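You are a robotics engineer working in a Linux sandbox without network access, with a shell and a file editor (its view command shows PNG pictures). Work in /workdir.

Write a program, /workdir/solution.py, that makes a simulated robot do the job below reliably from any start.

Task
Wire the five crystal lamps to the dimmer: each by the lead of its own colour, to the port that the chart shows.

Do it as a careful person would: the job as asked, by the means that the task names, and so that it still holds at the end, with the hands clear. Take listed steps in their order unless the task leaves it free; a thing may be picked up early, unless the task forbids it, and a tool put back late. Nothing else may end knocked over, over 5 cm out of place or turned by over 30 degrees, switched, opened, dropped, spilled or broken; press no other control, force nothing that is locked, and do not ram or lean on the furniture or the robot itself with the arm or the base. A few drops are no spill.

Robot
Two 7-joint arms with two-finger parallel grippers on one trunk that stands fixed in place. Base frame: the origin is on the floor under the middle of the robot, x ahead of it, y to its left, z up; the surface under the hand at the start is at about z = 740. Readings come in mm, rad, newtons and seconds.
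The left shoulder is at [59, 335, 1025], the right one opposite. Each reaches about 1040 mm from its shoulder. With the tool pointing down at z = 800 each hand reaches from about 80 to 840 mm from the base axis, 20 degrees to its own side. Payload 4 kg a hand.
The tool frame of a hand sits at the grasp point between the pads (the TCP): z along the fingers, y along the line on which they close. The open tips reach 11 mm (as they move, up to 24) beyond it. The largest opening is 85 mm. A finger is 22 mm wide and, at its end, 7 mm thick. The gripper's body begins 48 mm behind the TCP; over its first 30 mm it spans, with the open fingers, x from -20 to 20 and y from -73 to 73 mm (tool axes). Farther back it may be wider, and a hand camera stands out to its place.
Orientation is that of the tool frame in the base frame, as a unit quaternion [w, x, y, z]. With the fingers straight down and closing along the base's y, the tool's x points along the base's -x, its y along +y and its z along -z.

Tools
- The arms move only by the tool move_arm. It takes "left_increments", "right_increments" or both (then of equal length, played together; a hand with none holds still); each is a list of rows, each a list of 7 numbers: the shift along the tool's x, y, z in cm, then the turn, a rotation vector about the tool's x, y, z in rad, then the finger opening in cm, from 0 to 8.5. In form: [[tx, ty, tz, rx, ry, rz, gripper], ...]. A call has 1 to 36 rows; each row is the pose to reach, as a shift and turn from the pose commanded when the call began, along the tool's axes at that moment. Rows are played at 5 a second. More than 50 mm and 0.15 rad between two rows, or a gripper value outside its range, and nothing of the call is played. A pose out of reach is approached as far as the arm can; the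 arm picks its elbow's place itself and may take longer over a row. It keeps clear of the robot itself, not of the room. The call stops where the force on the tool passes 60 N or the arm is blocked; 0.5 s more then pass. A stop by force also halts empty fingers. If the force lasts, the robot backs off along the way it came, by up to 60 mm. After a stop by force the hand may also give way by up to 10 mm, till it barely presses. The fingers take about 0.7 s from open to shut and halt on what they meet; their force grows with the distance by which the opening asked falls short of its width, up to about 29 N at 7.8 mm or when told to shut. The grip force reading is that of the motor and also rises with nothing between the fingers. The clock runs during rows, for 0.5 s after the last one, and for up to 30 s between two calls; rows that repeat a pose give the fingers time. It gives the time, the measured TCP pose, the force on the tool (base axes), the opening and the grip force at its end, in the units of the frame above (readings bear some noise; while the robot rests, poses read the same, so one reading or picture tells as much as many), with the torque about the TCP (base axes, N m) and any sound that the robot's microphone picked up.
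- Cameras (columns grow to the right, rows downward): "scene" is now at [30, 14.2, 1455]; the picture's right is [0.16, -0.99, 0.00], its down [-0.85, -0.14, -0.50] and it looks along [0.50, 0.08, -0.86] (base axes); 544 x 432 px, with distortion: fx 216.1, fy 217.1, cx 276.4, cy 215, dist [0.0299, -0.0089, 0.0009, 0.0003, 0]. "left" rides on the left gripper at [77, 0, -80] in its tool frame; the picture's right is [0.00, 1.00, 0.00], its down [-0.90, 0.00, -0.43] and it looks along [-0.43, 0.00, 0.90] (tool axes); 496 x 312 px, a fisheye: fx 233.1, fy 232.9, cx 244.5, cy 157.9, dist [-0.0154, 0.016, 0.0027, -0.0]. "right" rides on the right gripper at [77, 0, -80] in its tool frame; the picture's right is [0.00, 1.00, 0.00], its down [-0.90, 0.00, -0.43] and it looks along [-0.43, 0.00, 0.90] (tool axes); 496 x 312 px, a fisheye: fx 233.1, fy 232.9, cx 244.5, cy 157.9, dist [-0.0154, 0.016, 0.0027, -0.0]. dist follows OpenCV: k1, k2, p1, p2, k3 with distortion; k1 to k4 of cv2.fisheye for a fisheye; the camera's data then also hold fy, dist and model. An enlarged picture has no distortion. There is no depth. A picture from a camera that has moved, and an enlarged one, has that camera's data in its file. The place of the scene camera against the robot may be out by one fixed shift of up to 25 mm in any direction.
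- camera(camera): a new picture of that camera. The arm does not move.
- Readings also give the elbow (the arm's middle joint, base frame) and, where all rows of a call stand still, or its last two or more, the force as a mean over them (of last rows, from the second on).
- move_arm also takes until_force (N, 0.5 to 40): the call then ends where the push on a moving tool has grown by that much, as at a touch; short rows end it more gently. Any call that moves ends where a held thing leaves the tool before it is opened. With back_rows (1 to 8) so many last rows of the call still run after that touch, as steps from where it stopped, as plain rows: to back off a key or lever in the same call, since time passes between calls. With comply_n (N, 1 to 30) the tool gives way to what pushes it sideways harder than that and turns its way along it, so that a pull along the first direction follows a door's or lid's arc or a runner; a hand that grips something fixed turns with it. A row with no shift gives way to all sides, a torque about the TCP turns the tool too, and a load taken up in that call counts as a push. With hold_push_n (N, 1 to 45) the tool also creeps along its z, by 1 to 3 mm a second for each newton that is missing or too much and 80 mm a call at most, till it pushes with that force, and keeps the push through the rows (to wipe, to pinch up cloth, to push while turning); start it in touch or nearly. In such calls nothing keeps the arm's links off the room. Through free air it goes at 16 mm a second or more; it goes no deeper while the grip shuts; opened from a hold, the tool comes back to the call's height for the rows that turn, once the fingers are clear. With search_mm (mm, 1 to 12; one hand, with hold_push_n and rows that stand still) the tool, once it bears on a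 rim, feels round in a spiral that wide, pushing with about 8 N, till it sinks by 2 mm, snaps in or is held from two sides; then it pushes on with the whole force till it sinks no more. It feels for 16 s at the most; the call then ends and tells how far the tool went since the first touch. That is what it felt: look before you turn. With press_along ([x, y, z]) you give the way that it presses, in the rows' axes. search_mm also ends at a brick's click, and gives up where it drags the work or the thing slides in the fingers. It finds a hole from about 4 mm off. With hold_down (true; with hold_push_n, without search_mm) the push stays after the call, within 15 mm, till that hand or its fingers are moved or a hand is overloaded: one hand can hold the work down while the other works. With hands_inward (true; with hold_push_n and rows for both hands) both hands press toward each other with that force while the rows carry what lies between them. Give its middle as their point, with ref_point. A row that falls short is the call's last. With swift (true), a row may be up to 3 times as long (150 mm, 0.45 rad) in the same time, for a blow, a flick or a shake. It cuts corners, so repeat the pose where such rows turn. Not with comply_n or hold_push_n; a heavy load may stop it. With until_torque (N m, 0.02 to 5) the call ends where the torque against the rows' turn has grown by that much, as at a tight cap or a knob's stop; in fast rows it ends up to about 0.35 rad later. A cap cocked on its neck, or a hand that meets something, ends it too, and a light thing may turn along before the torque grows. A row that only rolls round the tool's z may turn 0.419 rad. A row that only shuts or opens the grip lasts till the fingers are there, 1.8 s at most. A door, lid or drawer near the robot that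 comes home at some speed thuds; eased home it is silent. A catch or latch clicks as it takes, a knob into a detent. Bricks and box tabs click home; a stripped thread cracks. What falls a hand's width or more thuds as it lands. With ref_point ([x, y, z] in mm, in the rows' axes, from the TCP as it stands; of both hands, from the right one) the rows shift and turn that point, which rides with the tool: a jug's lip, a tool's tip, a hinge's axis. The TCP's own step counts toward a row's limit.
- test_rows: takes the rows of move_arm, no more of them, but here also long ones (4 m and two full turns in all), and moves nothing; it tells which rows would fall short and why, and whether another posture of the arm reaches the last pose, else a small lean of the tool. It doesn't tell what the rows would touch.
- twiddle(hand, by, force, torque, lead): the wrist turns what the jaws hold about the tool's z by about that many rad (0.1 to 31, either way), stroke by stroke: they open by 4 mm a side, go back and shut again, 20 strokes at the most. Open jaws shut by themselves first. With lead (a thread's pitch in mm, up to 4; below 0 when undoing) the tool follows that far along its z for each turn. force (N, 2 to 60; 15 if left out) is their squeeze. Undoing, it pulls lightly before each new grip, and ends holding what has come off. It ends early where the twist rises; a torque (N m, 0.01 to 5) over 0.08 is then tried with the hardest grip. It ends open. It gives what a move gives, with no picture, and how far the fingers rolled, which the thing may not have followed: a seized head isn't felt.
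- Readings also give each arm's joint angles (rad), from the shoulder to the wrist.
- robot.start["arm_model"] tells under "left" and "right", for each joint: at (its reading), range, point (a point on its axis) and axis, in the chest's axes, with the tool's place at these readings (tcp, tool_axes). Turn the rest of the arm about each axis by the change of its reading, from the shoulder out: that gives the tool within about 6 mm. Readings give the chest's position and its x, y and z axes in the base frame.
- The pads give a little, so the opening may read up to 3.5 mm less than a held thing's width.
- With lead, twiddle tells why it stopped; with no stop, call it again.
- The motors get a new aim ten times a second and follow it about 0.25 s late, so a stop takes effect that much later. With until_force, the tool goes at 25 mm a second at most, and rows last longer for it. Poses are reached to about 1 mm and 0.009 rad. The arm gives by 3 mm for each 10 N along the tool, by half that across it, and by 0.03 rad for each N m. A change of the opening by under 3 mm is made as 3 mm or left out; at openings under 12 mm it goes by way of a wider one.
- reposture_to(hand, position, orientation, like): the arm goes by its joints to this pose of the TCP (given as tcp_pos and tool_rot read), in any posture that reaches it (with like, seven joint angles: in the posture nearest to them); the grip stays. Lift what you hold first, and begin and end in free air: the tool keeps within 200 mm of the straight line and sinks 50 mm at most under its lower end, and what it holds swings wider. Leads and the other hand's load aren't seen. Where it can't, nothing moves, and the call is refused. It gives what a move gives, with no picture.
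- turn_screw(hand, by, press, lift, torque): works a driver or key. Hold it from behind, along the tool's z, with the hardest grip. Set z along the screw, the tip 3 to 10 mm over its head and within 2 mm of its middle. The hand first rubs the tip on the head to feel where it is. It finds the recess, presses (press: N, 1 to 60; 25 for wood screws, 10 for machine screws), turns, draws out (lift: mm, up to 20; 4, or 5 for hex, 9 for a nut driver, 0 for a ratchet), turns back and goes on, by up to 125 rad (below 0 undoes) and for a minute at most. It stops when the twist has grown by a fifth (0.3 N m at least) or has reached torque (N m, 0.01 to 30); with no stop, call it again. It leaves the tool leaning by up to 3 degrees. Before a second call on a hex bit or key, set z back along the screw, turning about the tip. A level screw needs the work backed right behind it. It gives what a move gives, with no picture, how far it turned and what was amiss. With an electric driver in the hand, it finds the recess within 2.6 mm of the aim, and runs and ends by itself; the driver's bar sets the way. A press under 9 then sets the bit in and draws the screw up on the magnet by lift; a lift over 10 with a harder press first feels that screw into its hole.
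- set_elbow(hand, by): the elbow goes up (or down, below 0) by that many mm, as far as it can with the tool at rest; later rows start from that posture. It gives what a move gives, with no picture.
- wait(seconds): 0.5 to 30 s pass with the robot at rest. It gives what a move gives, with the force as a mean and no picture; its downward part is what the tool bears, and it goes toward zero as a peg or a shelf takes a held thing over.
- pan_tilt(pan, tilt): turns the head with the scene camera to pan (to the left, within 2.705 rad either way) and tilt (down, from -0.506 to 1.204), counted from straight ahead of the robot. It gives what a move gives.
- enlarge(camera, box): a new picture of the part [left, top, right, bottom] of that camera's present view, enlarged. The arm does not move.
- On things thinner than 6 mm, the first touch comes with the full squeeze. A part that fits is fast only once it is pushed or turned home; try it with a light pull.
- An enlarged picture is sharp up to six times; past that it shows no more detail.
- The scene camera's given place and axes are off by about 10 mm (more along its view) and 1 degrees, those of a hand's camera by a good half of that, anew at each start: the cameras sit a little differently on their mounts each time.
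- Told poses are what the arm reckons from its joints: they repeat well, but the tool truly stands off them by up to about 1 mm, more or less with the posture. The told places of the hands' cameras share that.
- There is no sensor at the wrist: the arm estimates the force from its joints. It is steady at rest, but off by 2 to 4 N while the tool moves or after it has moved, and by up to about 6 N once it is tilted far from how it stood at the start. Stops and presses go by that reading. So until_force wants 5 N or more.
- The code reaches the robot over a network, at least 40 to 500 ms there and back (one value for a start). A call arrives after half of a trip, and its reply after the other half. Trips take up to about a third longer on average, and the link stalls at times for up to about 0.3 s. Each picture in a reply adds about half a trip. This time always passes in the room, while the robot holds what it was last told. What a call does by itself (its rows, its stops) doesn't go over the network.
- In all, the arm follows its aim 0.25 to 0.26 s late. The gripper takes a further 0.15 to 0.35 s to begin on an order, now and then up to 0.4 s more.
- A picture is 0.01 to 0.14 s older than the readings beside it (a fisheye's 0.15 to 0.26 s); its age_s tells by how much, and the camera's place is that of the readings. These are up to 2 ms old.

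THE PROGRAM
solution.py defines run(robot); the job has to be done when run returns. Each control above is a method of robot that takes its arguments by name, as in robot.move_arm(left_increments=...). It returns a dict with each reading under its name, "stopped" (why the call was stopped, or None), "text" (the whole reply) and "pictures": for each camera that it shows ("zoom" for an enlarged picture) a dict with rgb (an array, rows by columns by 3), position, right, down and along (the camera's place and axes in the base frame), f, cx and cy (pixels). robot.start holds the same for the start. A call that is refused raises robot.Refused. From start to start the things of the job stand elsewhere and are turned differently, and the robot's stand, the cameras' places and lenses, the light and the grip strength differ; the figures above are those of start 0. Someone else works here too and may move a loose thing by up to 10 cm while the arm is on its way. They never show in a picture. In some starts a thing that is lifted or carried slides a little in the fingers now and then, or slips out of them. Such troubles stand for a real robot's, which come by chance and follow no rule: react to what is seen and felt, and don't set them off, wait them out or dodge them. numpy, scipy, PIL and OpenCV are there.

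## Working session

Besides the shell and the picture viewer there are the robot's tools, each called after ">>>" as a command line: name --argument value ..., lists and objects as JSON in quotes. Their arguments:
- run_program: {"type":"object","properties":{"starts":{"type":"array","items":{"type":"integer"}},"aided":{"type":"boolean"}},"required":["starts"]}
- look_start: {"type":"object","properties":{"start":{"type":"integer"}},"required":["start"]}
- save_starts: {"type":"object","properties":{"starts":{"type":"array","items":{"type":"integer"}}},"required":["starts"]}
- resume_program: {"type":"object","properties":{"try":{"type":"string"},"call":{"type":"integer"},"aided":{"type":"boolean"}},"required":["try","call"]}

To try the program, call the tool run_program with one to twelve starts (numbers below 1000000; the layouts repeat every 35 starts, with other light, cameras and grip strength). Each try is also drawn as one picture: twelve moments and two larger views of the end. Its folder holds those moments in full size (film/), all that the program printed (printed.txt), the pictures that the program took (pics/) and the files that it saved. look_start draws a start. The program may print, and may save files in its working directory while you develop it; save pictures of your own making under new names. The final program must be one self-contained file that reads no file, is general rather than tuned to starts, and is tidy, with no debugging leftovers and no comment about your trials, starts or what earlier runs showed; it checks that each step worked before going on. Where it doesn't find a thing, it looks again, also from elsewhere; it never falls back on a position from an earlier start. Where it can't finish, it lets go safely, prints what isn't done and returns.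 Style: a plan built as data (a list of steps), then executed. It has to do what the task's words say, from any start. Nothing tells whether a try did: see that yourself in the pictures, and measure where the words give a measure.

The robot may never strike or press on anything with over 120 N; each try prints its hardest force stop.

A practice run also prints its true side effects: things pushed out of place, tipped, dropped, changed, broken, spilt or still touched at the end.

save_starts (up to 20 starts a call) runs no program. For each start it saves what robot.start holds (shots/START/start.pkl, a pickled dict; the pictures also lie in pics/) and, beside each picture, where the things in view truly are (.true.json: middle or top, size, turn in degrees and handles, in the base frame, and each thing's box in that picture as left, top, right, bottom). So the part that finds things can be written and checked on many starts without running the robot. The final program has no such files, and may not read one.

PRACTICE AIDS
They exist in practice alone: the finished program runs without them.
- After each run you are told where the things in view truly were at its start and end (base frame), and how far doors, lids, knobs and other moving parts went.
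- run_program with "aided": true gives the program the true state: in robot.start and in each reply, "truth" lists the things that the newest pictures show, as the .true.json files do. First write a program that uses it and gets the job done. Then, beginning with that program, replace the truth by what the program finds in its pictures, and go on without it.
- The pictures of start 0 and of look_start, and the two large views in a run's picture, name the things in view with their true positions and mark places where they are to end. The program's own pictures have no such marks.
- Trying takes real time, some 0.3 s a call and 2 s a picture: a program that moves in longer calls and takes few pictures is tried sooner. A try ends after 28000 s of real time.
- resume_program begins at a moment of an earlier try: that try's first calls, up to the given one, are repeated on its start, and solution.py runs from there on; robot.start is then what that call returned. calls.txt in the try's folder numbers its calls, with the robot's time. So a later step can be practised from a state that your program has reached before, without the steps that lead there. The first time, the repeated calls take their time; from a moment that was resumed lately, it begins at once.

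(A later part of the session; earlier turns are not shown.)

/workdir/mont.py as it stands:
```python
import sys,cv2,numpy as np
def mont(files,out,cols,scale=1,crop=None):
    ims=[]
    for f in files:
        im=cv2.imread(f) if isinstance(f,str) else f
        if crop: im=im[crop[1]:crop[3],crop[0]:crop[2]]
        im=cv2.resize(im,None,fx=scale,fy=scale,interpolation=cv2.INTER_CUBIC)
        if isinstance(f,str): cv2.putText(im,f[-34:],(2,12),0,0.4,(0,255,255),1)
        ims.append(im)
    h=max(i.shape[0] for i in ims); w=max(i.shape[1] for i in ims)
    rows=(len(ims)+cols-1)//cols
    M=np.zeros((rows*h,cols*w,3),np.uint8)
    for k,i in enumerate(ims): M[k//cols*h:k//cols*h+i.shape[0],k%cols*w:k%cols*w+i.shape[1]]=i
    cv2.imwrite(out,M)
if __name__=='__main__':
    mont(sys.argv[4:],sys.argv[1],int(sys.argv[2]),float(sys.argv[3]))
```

View /workdir/v/a.png

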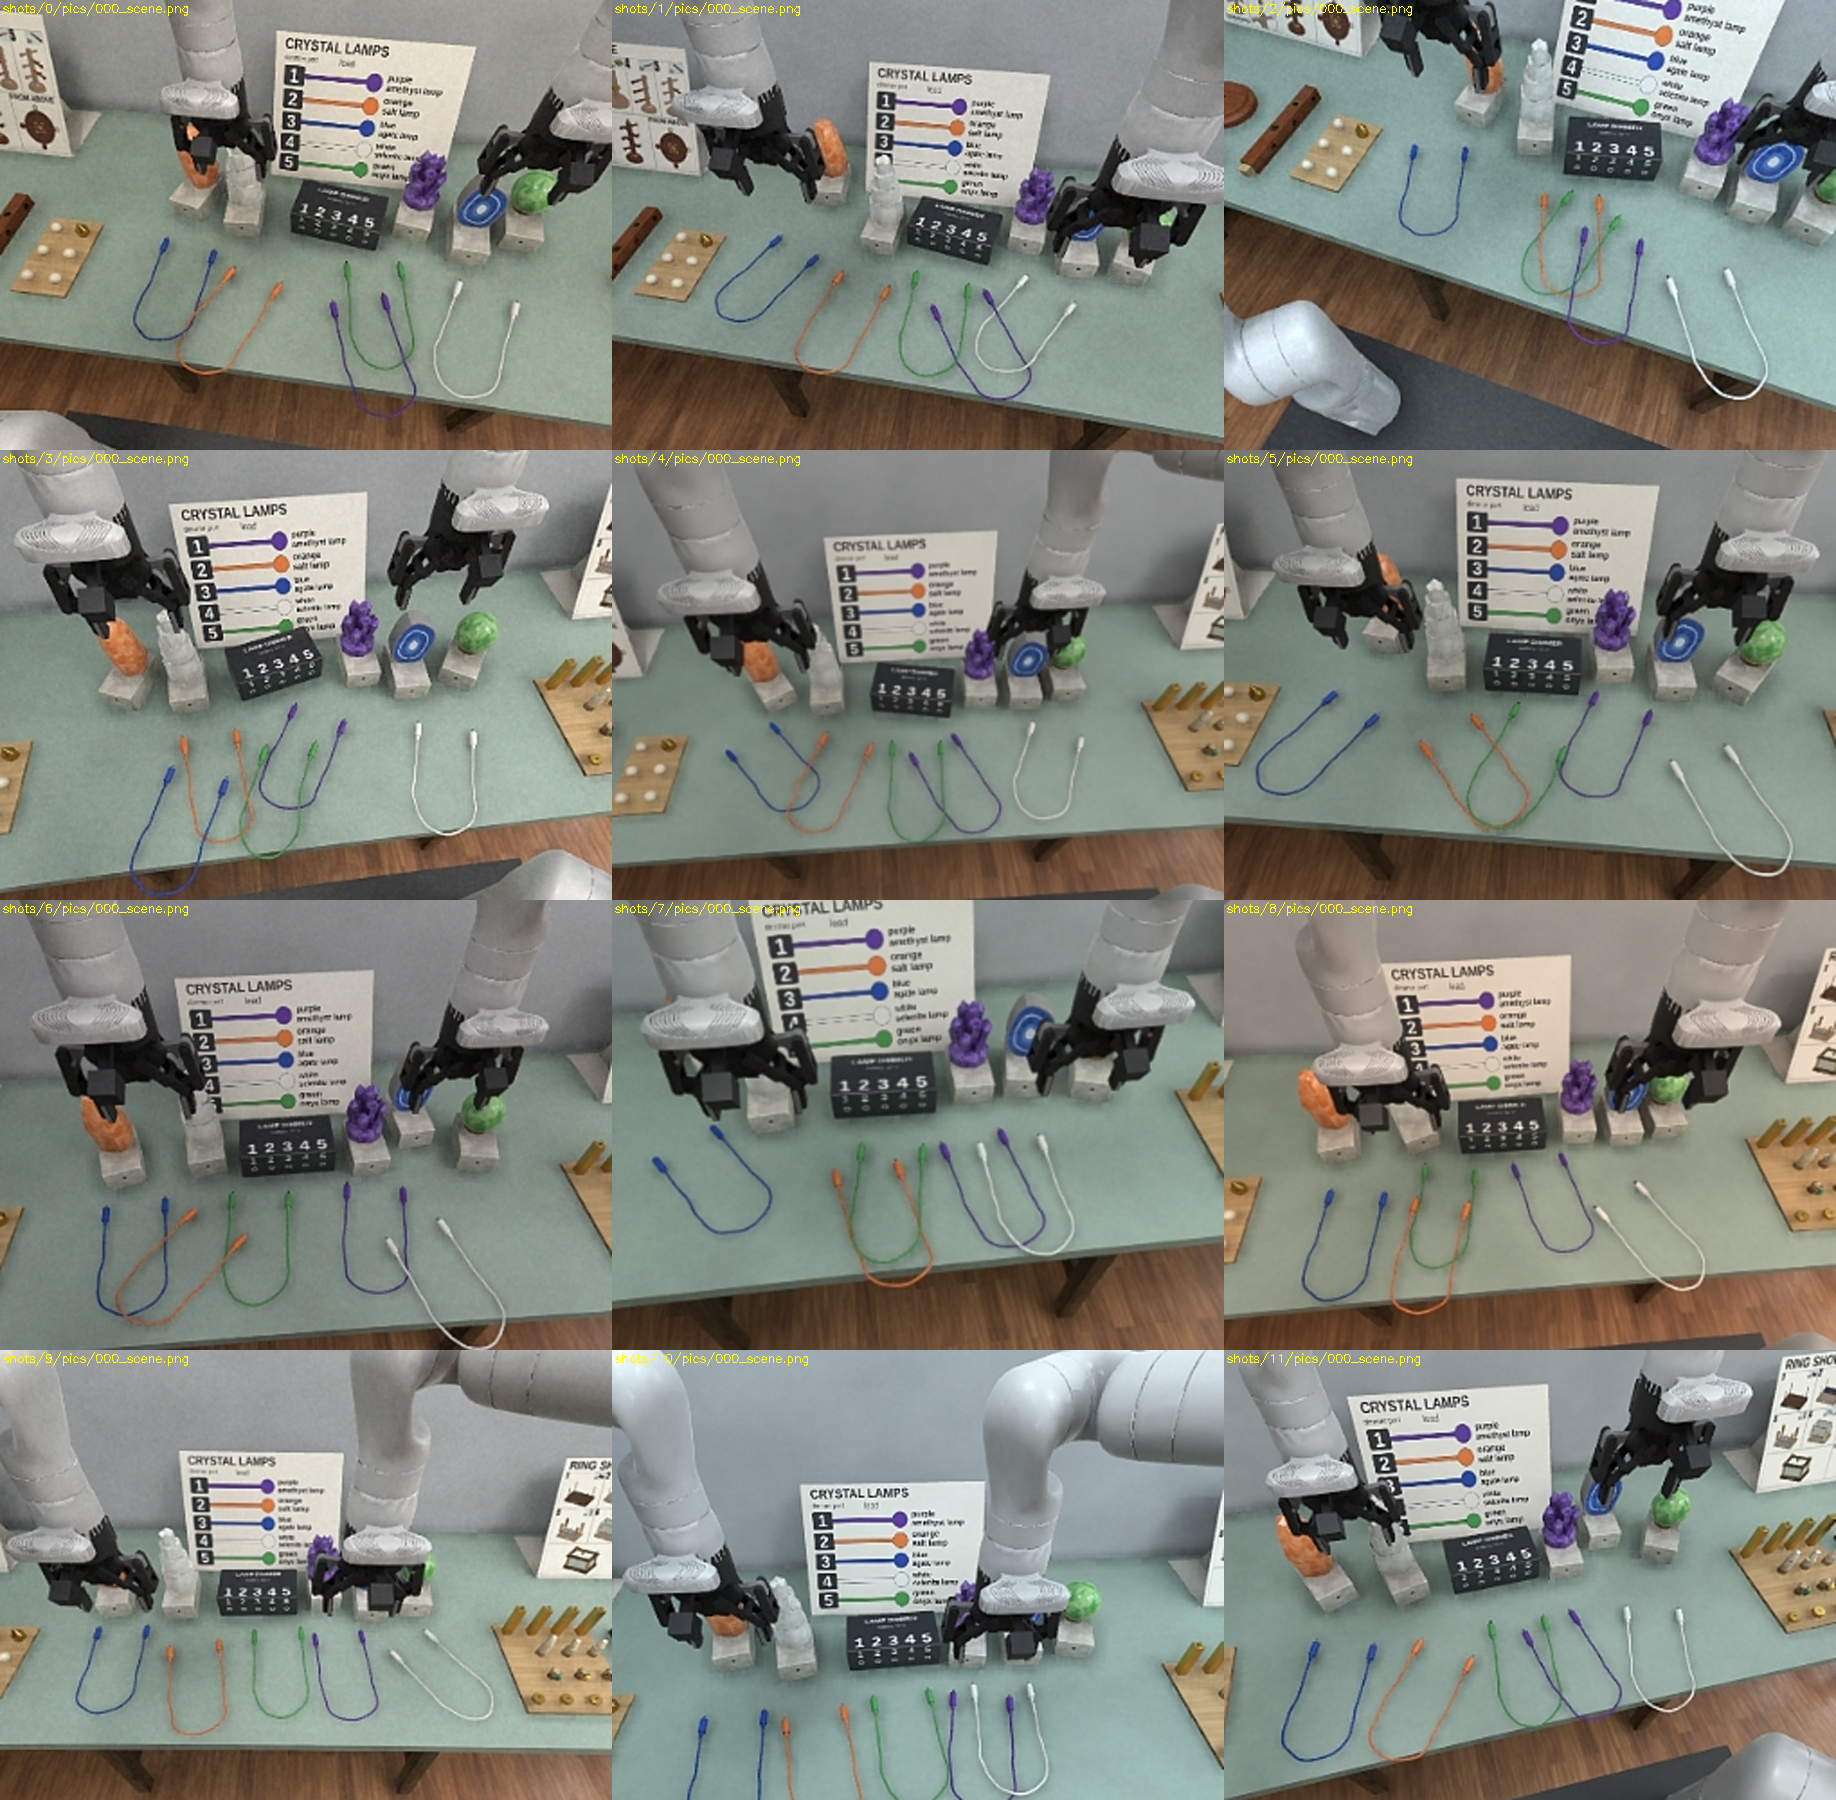

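View /workdir/v/b.png

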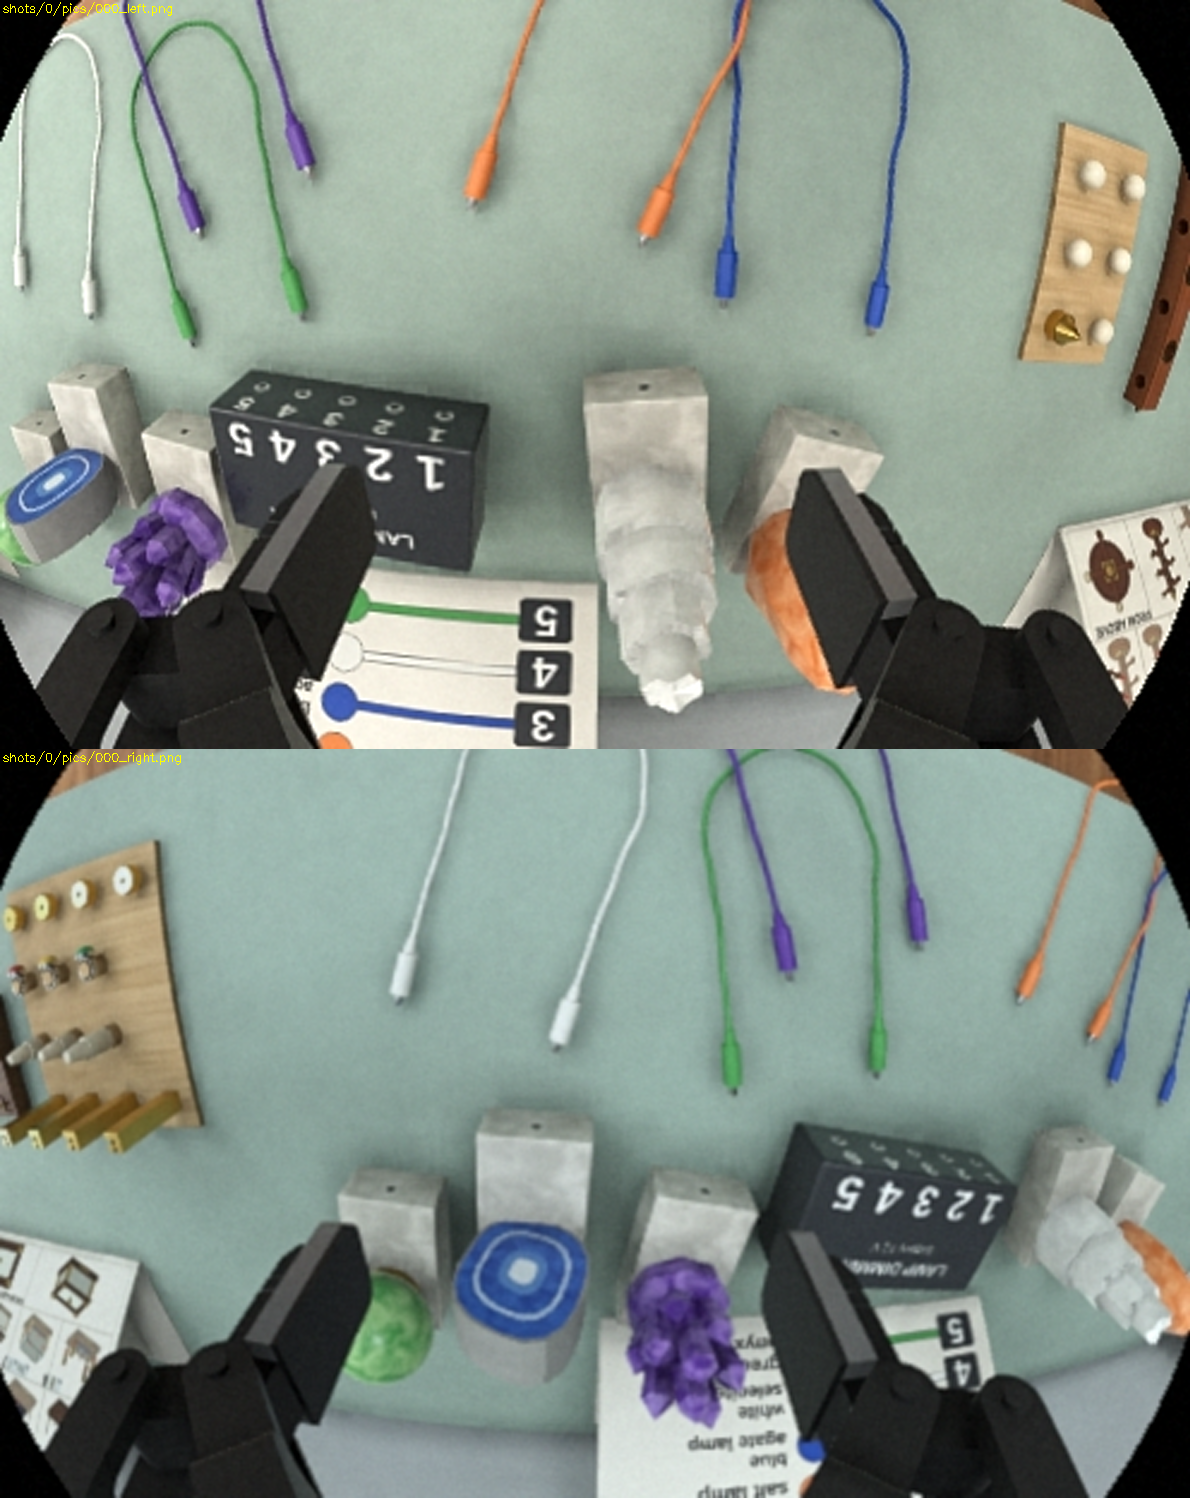

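```bash
cd /workdir; cat > base.py <<'E'
import numpy as np, cv2, pickle, json
from scipy.spatial.transform import Rotation as Rot
def qmat(q): return Rot.from_quat([q[1],q[2],q[3],q[0]]).as_matrix()
def toolR(yaw=0.,tilt=0.,roll=0.):
    return (Rot.from_euler('z',yaw)*Rot.from_euler('x',roll)*Rot.from_euler('y',np.pi-tilt)).as_matrix()
class B:
    def __init__(s,robot):
        s.r=robot; s.last=robot.start
        s.cmd={h:(np.array(s.last[h+'_tcp_pos']),qmat(s.last[h+'_tool_rot'])) for h in('left','right')}
        s.g={h:s.last[h+'_gripper_width'] for h in('left','right')}
    def pose(s,h): return np.array(s.last[h+'_tcp_pos']),qmat(s.last[h+'_tool_rot'])
    def rows(s,h,p,R,g,n):
        p0,R0=s.cmd[h]
        d=R0.T@(p-p0)/10; w=Rot.from_matrix(R0.T@R).as_rotvec()
        return [[*map(float,d*k/n),*map(float,w*k/n),float(min(g,85)/10)] for k in range(1,n+1)]
    def go(s,step=40,hold=0,**kw):
        tg={h:kw.pop(h) for h in('left','right') if h in kw}
        n=1
        for h,t in tg.items():
            p,R,g=t
            p=s.cmd[h][0] if p is None else np.array(p,float); R=s.cmd[h][1] if R is None else R; g=s.g[h] if g is None else g
            tg[h]=(p,R,g)
            n=max(n,int(np.ceil(np.linalg.norm(p-s.cmd[h][0])/step)),int(np.ceil(Rot.from_matrix(s.cmd[h][1].T@R).magnitude()/.13)))
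        a={}
        for h,t in tg.items():
            r=s.rows(h,*t,n); a[h+'_increments']=r+[r[-1]]*hold
        s.last=s.r.move_arm(**a,**kw)
        for h,t in tg.items():
            s.cmd[h]=t[:2] if not(s.last['stopped'] or kw) else s.pose(h); s.g[h]=t[2]
        return s.last
E
cat > e1.py <<'E'
def run(robot):
    b=B(robot)
    print(json.dumps(robot.start.get('truth')))
    r=b.go(left=([400,480,1050],toolR(),85),right=([400,-480,1050],toolR(),85))
    print(r['text']); print(r.keys(), r['pictures'].keys()); print(json.dumps(r.get('truth')))
    r=robot.pan_tilt(pan=0,tilt=0.9); print(r['text'], r['pictures'].keys())
    r=robot.enlarge(camera='scene',box=[170,120,380,260]); print(r['text'],{k:(v.shape if k=='rgb' else v) for k,v in r['pictures']['zoom'].items()}); print(json.dumps(r.get('truth')))
    r=robot.enlarge(camera='scene',box=[220,170,310,240]); print(json.dumps(r.get('truth')))
    r=b.go(left=([484,248,850],toolR(),40),right=([540,-150,880],toolR(0,0.4),40))
    print(json.dumps(r.get('truth')))
    r=robot.enlarge(camera='left',box=[200,60,290,150]); print(r['text'],{k:(v.shape if k=='rgb' else v) for k,v in r['pictures']['zoom'].items()})
    r=b.go(left=([540,80,830],toolR(0,0.4),85),right=([400,-400,1000],toolR(0,0),40))
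    r=robot.enlarge(camera='left',box=[124,60,372,216]);print(json.dumps(r.get('truth')))
    r=robot.camera(camera='scene')
    r=robot.enlarge(camera='scene',box=[200,170,320,290])
    r=b.go(left=([400,300,1000],toolR(0,0),85))
E
cat base.py e1.py > solution.py
```

```text
(no output)
```

>>> run_program --starts '[0]' --aided true

```text
start 0: the program ran to its end; ended at 13 s after 11 calls; force stops 0; side effects: none; picture: runs/003_start0/film.png
truly, at the start (base frame, mm): orange lead middle [346.0, 239.0, 743.0]; orange plug middle [484.0, 248.0, 747.0], turned -111.0 degrees; orange plug middle [459.0, 140.0, 747.0], turned -109.0 degrees; white lead middle [374.0, -249.0, 743.0]; white plug middle [519.0, -234.0, 747.0], turned -108.0 degrees; white plug middle [483.0, -345.0, 747.0], turned -108.0 degrees; purple lead middle [319.0, -78.0, 742.0]; purple plug middle [429.0, 16.0, 747.0], turned -74.0 degrees; purple plug middle [462.0, -87.0, 747.0], turned -74.0 degrees; blue lead middle [398.0, 357.0, 744.0]; blue plug middle [539.0, 410.0, 747.0], turned -91.0 degrees; blue plug middle [522.0, 296.0, 747.0], turned -90.0 degrees; green lead middle [408.0, -81.0, 743.0]; green plug middle [530.0, -2.0, 747.0], turned -81.0 degrees; green plug middle [548.0, -117.0, 747.0], turned -81.0 degrees; selenite lamp middle [659.0, 248.0, 840.0], turned -85.0 degrees
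truly, at the end (base frame, mm): orange lead middle [346.0, 239.0, 743.0]; orange plug middle [484.0, 248.0, 747.0], turned -111.0 degrees; orange plug middle [459.0, 140.0, 747.0], turned -109.0 degrees; white lead middle [374.0, -249.0, 743.0]; white plug middle [519.0, -234.0, 747.0], turned -108.0 degrees; white plug middle [483.0, -345.0, 747.0], turned -108.0 degrees; purple lead middle [319.0, -78.0, 742.0]; purple plug middle [429.0, 16.0, 747.0], turned -74.0 degrees; purple plug middle [462.0, -87.0, 747.0], turned -74.0 degrees; blue lead middle [398.0, 357.0, 744.0]; blue plug middle [539.0, 410.0, 747.0], turned -91.0 degrees; blue plug middle [522.0, 296.0, 747.0], turned -90.0 degrees; green lead middle [408.0, -81.0, 743.0]; green plug middle [530.0, -2.0, 747.0], turned -81.0 degrees; green plug middle [548.0, -117.0, 747.0], turned -81.0 degrees; thumb nut middle [382.0, -585.0, 756.0], turned -90.0 degrees
35.6, 'age_s': 0.201, 'rgb': (496, 496, 3)}
[{"name": "orange lead", "centre": [346.0, 239.0, 743.0], "corners": [[273.0, 212.0, 742.0], [437.0, 148.0, 747.0], [462.0, 257.0, 747.0], [294.0, 305.0, 742.0]], "top_z": 747.0}, {"name": "orange plug", "centre": [484.0, 248.0, 747.0], "size": [14.0, 14.0, 50.0], "yaw": -111.0, "tilt": 90, "foot_top_z": [739.0, 754.0]}, {"name": "orange plug", "centre": [459.0, 140.0, 747.0], "size": [14.0, 14.0, 50.0], "yaw": -109.0, "tilt": 90, "foot_top_z": [740.0, 754.0]}, {"name": "white lead", "centre": [374.0, -249.0, 743.0], "corners": [[300.0, -273.0, 742.0], [462.0, -338.0, 747.0], [497.0, -228.0, 747.0], [314.0, -193.0, 742.0]], "top_z": 747.0}, {"name": "white plug", "centre": [519.0, -234.0, 747.0], "size": [14.0, 14.0, 50.0], "yaw": -108.0, "tilt": 90, "foot_top_z": [740.0, 754.0]}, {"name": "white plug",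 "centre": [483.0, -345.0, 747.0], "size": [14.0, 14.0, 50.0], "yaw": -108.0, "tilt": 90, "foot_top_z": [740.0, 754.0]}, {"name": "purple lead", "centre": [319.0, -78.0, 742.0], "corners": [[241.0, -59.0, 738.0], [271.0, -144.0, 741.0], [440.0, -94.0, 747.0], [408.0, 9.0, 747.0]], "top_z": 747.0}, {"name": "purple plug", "centre": [429.0, 16.0, 747.0], "size": [14.0, 14.0, 50.0], "yaw": -74.0, "tilt": 90, "foot_top_z": [740.0, 754.0]}, {"name": "purple plug", "centre": [462.0, -87.0, 747.0], "size": [14.0, 14.0, 50.0], "yaw": -74.0, "tilt": 90, "foot_top_z": [739.0, 754.0]}, {"name": "blue lead", "centre": [398.0, 357.0, 744.0], "corners": [[340.0, 406.0, 742.0], [330.0, 310.0, 748.0], [499.0, 296.0, 747.0], [516.0, 411.0, 747.0]], "top_z": 748.0}, {"name": "blue plug", "centre": [539.0, 410.0, 747.0], "size": [14.0, 14.0, 50.0], "yaw": -91.0, "tilt": 90, "foot_top_z": [739.0, 754.0]}, {"name": "blue plug", "centre": [522.0, 296.0, 747.0], "size": [14.0, 14.0, 50.0], "yaw": -90.0, "tilt": 90, "foot_top_z": [740.0, 754.0]}, {"name": "green lead", "centre": [408.0, -81.0, 743.0], "corners": [[329.0, -57.0, 742.0], [352.0, -136.0, 742.0], [525.0, -121.0, 747.0], [508.0, -6.0, 747.0]], "top_z": 747.0}, {"name": "green plug", "centre": [530.0, -2.0, 747.0], "size": [14.0, 14.0, 50.0], "yaw": -81.0, "tilt": 90, "foot_top_z": [740.0, 754.0]}, {"name": "green plug", "centre": [548.0, -117.0, 747.0], "size": [14.0, 14.0, 50.0], "yaw": -81.0, "tilt": 90, "foot_top_z": [740.0, 754.0]}, {"name": "lamp dimmer", "centre": [660.0, 31.0, 774.0], "size": [200.0, 110.0, 68.0], "yaw": -98.0, "tilt": 0, "foot_top_z": [740.0, 808.0]}]
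```

```bash
cd /workdir; ls runs/003_start0 runs/003_start0/*/; cat runs/003_start0/calls.txt; python3 - <<'E'
import json
seen=set()
for l in open('runs/003_start0/printed.txt'):
    if l.startswith('[{'):
        try:
            for t in json.loads(l):
                if 'lead' in t['name'] or 'plug' in t['name']: continue
                s=json.dumps({k:v for k,v in t.items() if k!='box'})
                if s not in seen: seen.add(s); print(s)
        except Exception as e: print(l[:200])
    else: print(l.rstrip()[:600])
E
```

```text
runs/003_start0:
calls.txt
film
film.png
pics
printed.txt
solution.py

runs/003_start0/film/:
00_0s.png
01_0s.png
02_8s.png
03_8s.png
04_8s.png
05_8s.png
06_10s.png
07_10s.png
08_10s.png
09_10s.png
10_13s.png
11_13s.png

runs/003_start0/pics/:
000_left.json
000_left.png
000_right.json
000_right.png
000_scene.json
000_scene.png
003_zoom.json
003_zoom.png
004_zoom.json
004_zoom.png
007_zoom.json
007_zoom.png
009_zoom.json
009_zoom.png
010_scene.json
010_scene.png
011_zoom.json
011_zoom.png
1 3.1 s move_arm
2 4.3 s pan_tilt
3 4.4 s enlarge
4 4.5 s enlarge
5 7.8 s move_arm
6 7.9 s enlarge
7 10.3 s move_arm
8 10.4 s enlarge
9 10.5 s camera
10 10.6 s enlarge
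11 12.9 s move_arm
{"name": "selenite lamp", "centre": [659.0, 248.0, 840.0], "size": [78.0, 130.0, 201.0], "yaw": -85.0, "tilt": 0, "foot_top_z": [740.0, 941.0]}
time_s: 3.1
left_tcp_pos: [400.2, 479.0, 1050.1]
left_tool_rot: [0.0, 0.0, 1.0, 0.001]
left_force: [-0.8, 0.6, -0.6]
left_ft_torque: [0.08, -0.15, 0.0]
left_gripper_width: 85.2
left_grasp_force: 0.1
left_joint angles: [-1.346, 0.464, -1.379, 1.642, 0.463, 1.421, 3.056]
left_elbow: [91.0, 511.1, 1404.0]
right_tcp_pos: [399.8, -480.3, 1049.8]
right_tool_rot: [0.0, 0.0, 1.0, 0.001]
right_force: [1.1, -1.9, 0.0]
right_ft_torque: [0.23, 0.19, -0.01]
right_gripper_width: 85.2
right_grasp_force: 0.1
right_joint angles: [-1.363, 0.632, -1.599, 1.642, 0.632, 1.529, 2.869]
right_elbow: [97.9, -570.1, 1367.9]
left joints allow a turn about the tool's z of: [0.698, -6.283]
right joints allow a turn about the tool's z of: [6.283, -0.698]
chest position: [-0.1, 0.1, 1024.8]
chest axes: [[1.0, 0.0, 0.0], [0.0, 1.0, 0.0], [0.0, 0.0, 1.0]]
head pan, tilt: [0.162, 1.042]
dict_keys(['stopped', 'text', 'time_s', 'left_tcp_pos', 'left_tool_rot', 'left_force', 'left_ft_torque', 'left_gripper_width', 'left_grasp_force', 'left_joint angles', 'left_elbow', 'right_tcp_pos', 'right_tool_rot', 'right_force', 'right_ft_torque', 'right_gripper_width', 'right_grasp_force', 'right_joint angles', 'right_elbow', "left joints allow a turn about the tool's z of", "right joints allow a turn about the tool's z of", 'chest position', 'chest axes', 'head pan, tilt', 'truth', 'pictures']) dict_keys([])
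{"name": "thumb nut", "centre": [382.0, -585.0, 756.0], "size": [25.0, 25.0, 16.0], "yaw": -90.0, "tilt": 0, "foot_top_z": [748.0, 764.0]}
time_s: 4.3
left_tcp_pos: [400.1, 479.1, 1050.0]
left_tool_rot: [0.0, 0.0, 1.0, 0.001]
left_force: [-0.8, 0.7, -0.5]
left_ft_torque: [0.08, -0.15, 0.0]
left_gripper_width: 85.2
left_grasp_force: 0.1
left_joint angles: [-1.346, 0.464, -1.379, 1.642, 0.463, 1.421, 3.056]
left_elbow: [91.0, 511.1, 1404.0]
right_tcp_pos: [399.8, -480.3, 1049.8]
right_tool_rot: [0.0, 0.0, 1.0, 0.001]
right_force: [1.2, -2.0, 0.0]
right_ft_torque: [0.23, 0.21, -0.01]
right_gripper_width: 85.2
right_grasp_force: 0.0
right_joint angles: [-1.363, 0.632, -1.599, 1.642, 0.63, 1.529, 2.869]
right_elbow: [97.9, -570.1, 1367.9]
chest position: [-0.1, 0.1, 1024.8]
chest axes: [[1.0, 0.0, 0.0], [0.0, 1.0, 0.0], [0.0, 0.0, 1.0]]
head pan, tilt: [0.0, 0.901] dict_keys([])
2.61 times; it has an f, cx and cy of its own {'position': array([4.4300e+01, 1.0000e-01, 1.4683e+03]), 'right': array([ 2.e-04, -1.e+00,  0.e+00]), 'down': array([-7.841e-01, -2.000e-04, -6.206e-01]), 'along': array([ 6.206e-01,  1.000e-04, -7.841e-01]), 'f': 563.4, 'cx': 275.7, 'cy': 282.0, 'age_s': 0.077, 'rgb': (435, 544, 3)}
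{"name": "agate lamp", "centre": [653.0, -258.0, 822.0], "size": [86.0, 130.0, 164.0], "yaw": -94.0, "tilt": 0, "foot_top_z": [740.0, 904.0]}
5.06 times; it has an f, cx and cy of its own {'position': array([408.1, 248.1, 930.8]), 'right': array([-0.0022,  1.    ,  0.0011]), 'down': array([0.9031, 0.0015, 0.4295]), 'along': array([ 0.4295,  0.0019, -0.9031]), 'f': 1179.2, 'cx': 244.9, 'cy': 535.6, 'age_s': 0.201, 'rgb': (496, 496, 3)}
{"name": "lamp dimmer", "centre": [660.0, 31.0, 774.0], "size": [200.0, 110.0, 68.0], "yaw": -98.0, "tilt": 0, "foot_top_z": [740.0, 808.0]}
```

View /workdir/runs/003_start0/film.png

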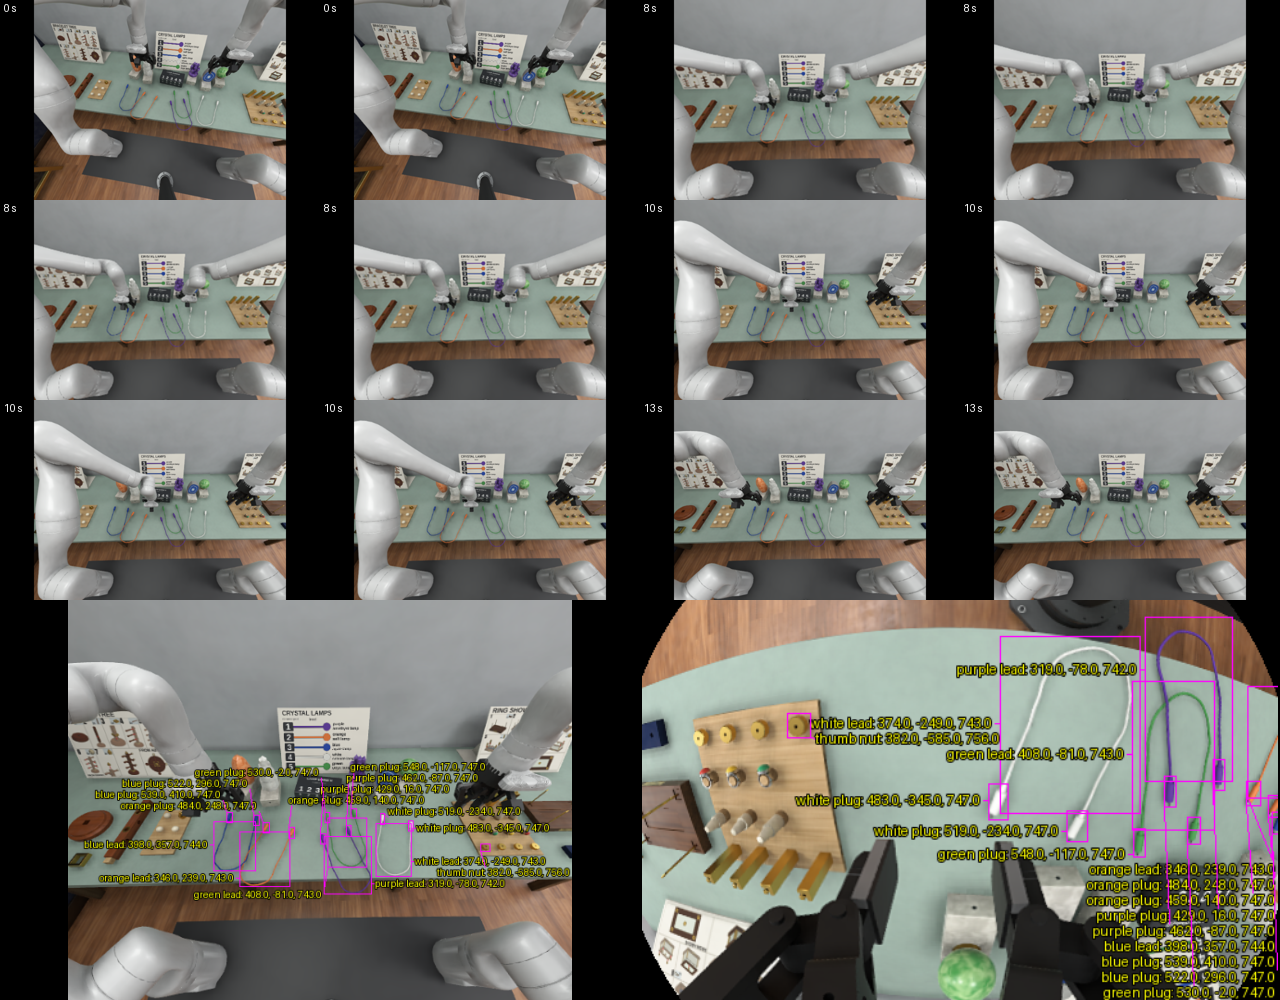

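```bash
cd /workdir; python3 mont.py v/a.png 3 1.15 runs/003_start0/pics/0{03,04,07,09,11}_zoom.png runs/003_start0/pics/010_scene.png; cat runs/003_start0/pics/009_zoom.json
```

```text
{"position": [438.1, 80.1, 873.9], "right": [-0.0005, 1.0, -0.0006], "down": [0.6629, 0.0008, 0.7487], "along": [0.7487, -0.0, -0.6629], "f": 390.5, "cx": 239.2, "cy": 290.6, "age_s": 0.217}
```

View /workdir/v/a.png

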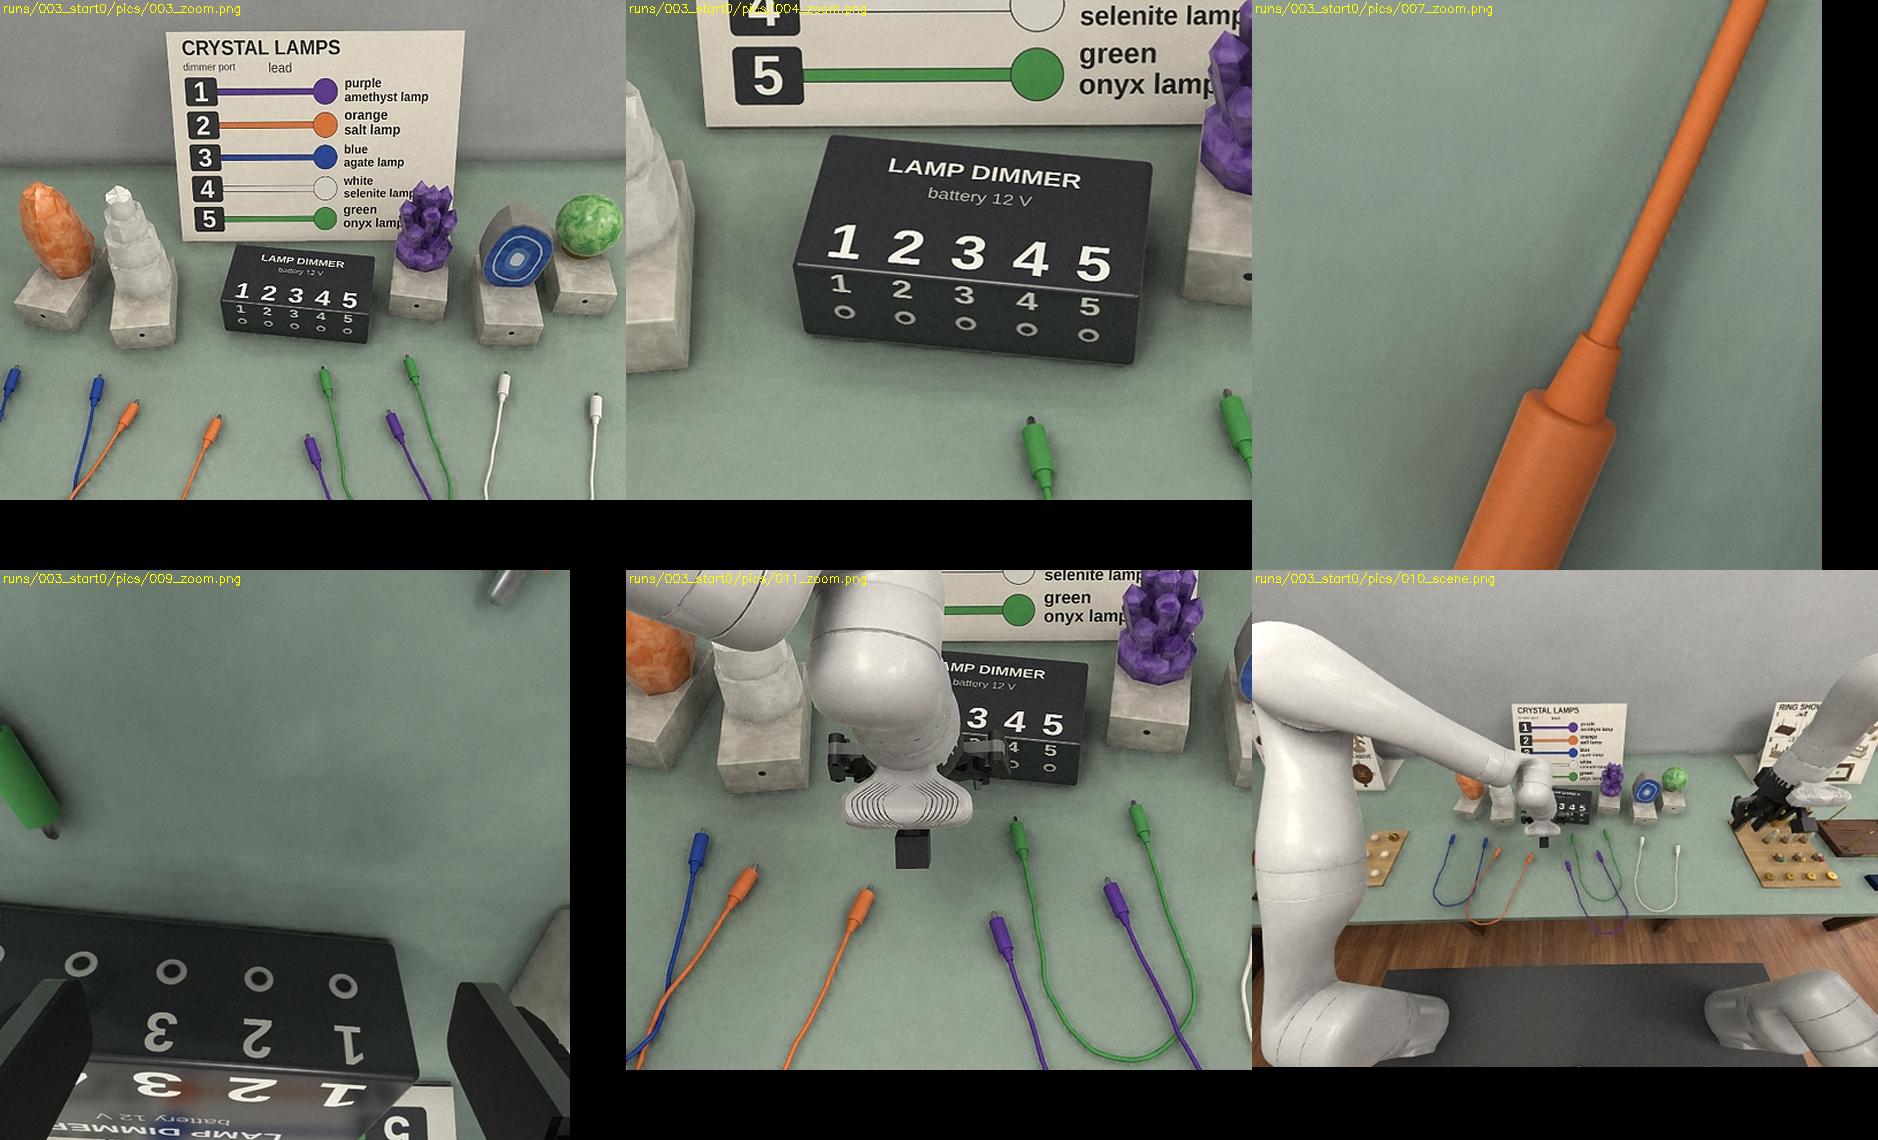

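```bash
cd /workdir; cat >> base.py <<'E'
    def look(s,cam,P,r,tag=None):
        c=s.campose(cam); v=c[1].T@(np.array(P,float)-c[0]); k=s.r.start['pictures'][cam]
        if cam=='scene': u=v[:2]/v[2]; sc=r/v[2]
        else:
            th=np.arctan2(np.hypot(*v[:2]),v[2]); u=v[:2]/max(np.hypot(*v[:2]),1e-9)*th; sc=r/np.linalg.norm(v)
        x,y=k['cx']+k['f']*u[0],k['cy']+k['f']*u[1]; w=k['f']*sc; H,W=k['rgb'].shape[:2]
        box=[int(max(0,x-w)),int(max(0,y-w)),int(min(W,x+w)),int(min(H,y+w))]
        z=s.r.enlarge(camera=cam,box=box); s.n=getattr(s,'n',0)+1
        pickle.dump((tag,cam,box,z,{k:v for k,v in s.last.items() if k!='pictures'}),open(f'z{s.n:03d}.pkl','wb'))
        return z
    def campose(s,cam):
        k=s.r.start['pictures'][cam]; Rc=np.array([k['right'],k['down'],k['along']]).T
        if cam=='scene':
            k=s.scene; return k['position'],np.array([k['right'],k['down'],k['along']]).T
        p0,R0=np.array(s.r.start[cam+'_tcp_pos']),qmat(s.r.start[cam+'_tool_rot']); p,R=s.pose(cam)
        return p+R@R0.T@(k['position']-p0),R@R0.T@Rc
E
cat > e2.py <<'E'
def run(robot):
    b=B(robot); D=np.array([605,39,765.])
    for h,s in(('left',1),('right',-1)):
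        o='right' if h=='left' else 'left'
        b.go(**{h:([480,100*s,900],toolR(),85),o:([400,-400*s,1000],toolR(),85)})
        for yaw,tilt,roll,d in [(0,.3,0,(-30,0,50)),(.6,.3,0,(-30,-20,50)),(-.6,.3,0,(-30,20,50)),(0,0,0,(-60,0,70)),(0,.6,0,(-60,0,60)),(0,.3,.4,(-60,0,80)),(0,.3,-.4,(-60,0,80)),(0,.4,0,(-120,0,120))]:
            r=b.go(**{h:(D+d+[-20,0,10],toolR(yaw-.14,tilt,roll),85)},hold=1); print(r['stopped'],r[h+'_tcp_pos'])
            b.look(h,D,95,'cal')
    b.go(right=([530,-250,830],toolR(0,.3),85)); b.look('right',[588,-253,765],60,'lamp')
    b.go(right=([550,-250,800],toolR(0,.3),85)); b.look('right',[588,-253,765],60,'lamp')
    b.go(right=([580,-117,830],toolR(0,-.3),85)); b.look('right',[548,-117,747],35,'plug')
    b.go(right=([400,-400,1000],toolR(),85))
E
cat base.py e2.py > solution.py
```

```text
(no output)
```

```bash
cd /workdir; sed -i "s/b.go(right=(\[580,-117,830\],toolR(0,-.3),85)); b.look('right',\[548,-117,747\],35,'plug')/b.go(right=([500,-200,900],toolR(0,0),85));b.go(right=([490,-80,830],toolR(.28,-.3),85)); b.look('right',[462,-87,747],35,'plug')/" e2.py; cat base.py e2.py > solution.py; tail -4 solution.py
```

```text
    b.go(right=([530,-250,830],toolR(0,.3),85)); b.look('right',[588,-253,765],60,'lamp')
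    b.go(right=([550,-250,800],toolR(0,.3),85)); b.look('right',[588,-253,765],60,'lamp')
    b.go(right=([500,-200,900],toolR(0,0),85));b.go(right=([490,-80,830],toolR(.28,-.3),85)); b.look('right',[462,-87,747],35,'plug')
    b.go(right=([400,-400,1000],toolR(),85))
```

>>> run_program --starts '[0]'

```text
start 0: the program ran to its end; ended at 52 s after 42 calls; force stops 0; side effects: none; picture: runs/004_start0/film.png
truly, at the start (base frame, mm): orange lead middle [346.0, 239.0, 743.0]; orange plug middle [484.0, 248.0, 747.0], turned -111.0 degrees; orange plug middle [459.0, 140.0, 747.0], turned -109.0 degrees; white lead middle [374.0, -249.0, 743.0]; white plug middle [519.0, -234.0, 747.0], turned -108.0 degrees; white plug middle [483.0, -345.0, 747.0], turned -108.0 degrees; purple lead middle [319.0, -78.0, 742.0]; purple plug middle [429.0, 16.0, 747.0], turned -74.0 degrees; purple plug middle [462.0, -87.0, 747.0], turned -74.0 degrees; blue lead middle [398.0, 357.0, 744.0]; blue plug middle [539.0, 410.0, 747.0], turned -91.0 degrees; blue plug middle [522.0, 296.0, 747.0], turned -90.0 degrees; green lead middle [408.0, -81.0, 743.0]; green plug middle [530.0, -2.0, 747.0], turned -81.0 degrees; green plug middle [548.0, -117.0, 747.0], turned -81.0 degrees; selenite lamp middle [659.0, 248.0, 840.0], turned -85.0 degrees
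truly, at the end (base frame, mm): orange lead middle [346.0, 239.0, 743.0]; orange plug middle [484.0, 248.0, 747.0], turned -111.0 degrees; orange plug middle [459.0, 140.0, 747.0], turned -109.0 degrees; white lead middle [374.0, -249.0, 743.0]; white plug middle [519.0, -234.0, 747.0], turned -108.0 degrees; white plug middle [483.0, -345.0, 747.0], turned -108.0 degrees; purple lead middle [319.0, -78.0, 742.0]; purple plug middle [429.0, 16.0, 747.0], turned -74.0 degrees; purple plug middle [462.0, -87.0, 747.0], turned -74.0 degrees; blue lead middle [398.0, 357.0, 744.0]; blue plug middle [539.0, 410.0, 747.0], turned -91.0 degrees; blue plug middle [522.0, 296.0, 747.0], turned -90.0 degrees; green lead middle [408.0, -81.0, 743.0]; green plug middle [530.0, -2.0, 747.0], turned -81.0 degrees; green plug middle [548.0, -117.0, 747.0], turned -81.0 degrees; thumb nut middle [382.0, -585.0, 756.0], turned -90.0 degrees
None [554.6, 39.2, 825.2]
None [554.9, 19.3, 825.0]
None [555.0, 58.7, 824.9]
None [524.5, 38.5, 844.4]
None [524.7, 38.9, 834.8]
None [524.9, 38.2, 855.2]
None [524.9, 38.5, 854.8]
None [465.2, 38.9, 895.0]
None [554.9, 38.6, 825.5]
None [555.0, 18.9, 825.0]
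None [554.6, 59.4, 824.9]
None [525.3, 38.9, 844.9]
None [525.0, 39.3, 835.6]
None [524.7, 38.8, 855.4]
None [524.7, 38.7, 855.0]
None [465.1, 38.8, 894.6]
```

```bash
cd /workdir; ls runs/004_start0; python3 mont.py v/a.png 5 0.75 runs/004_start0/pics/*_zoom.png
```

```text
calls.txt
film
film.png
pics
printed.txt
solution.py
z001.pkl
z002.pkl
z003.pkl
z004.pkl
z005.pkl
z006.pkl
z007.pkl
z008.pkl
z009.pkl
z010.pkl
z011.pkl
z012.pkl
z013.pkl
z014.pkl
z015.pkl
z016.pkl
z017.pkl
z018.pkl
z019.pkl
```

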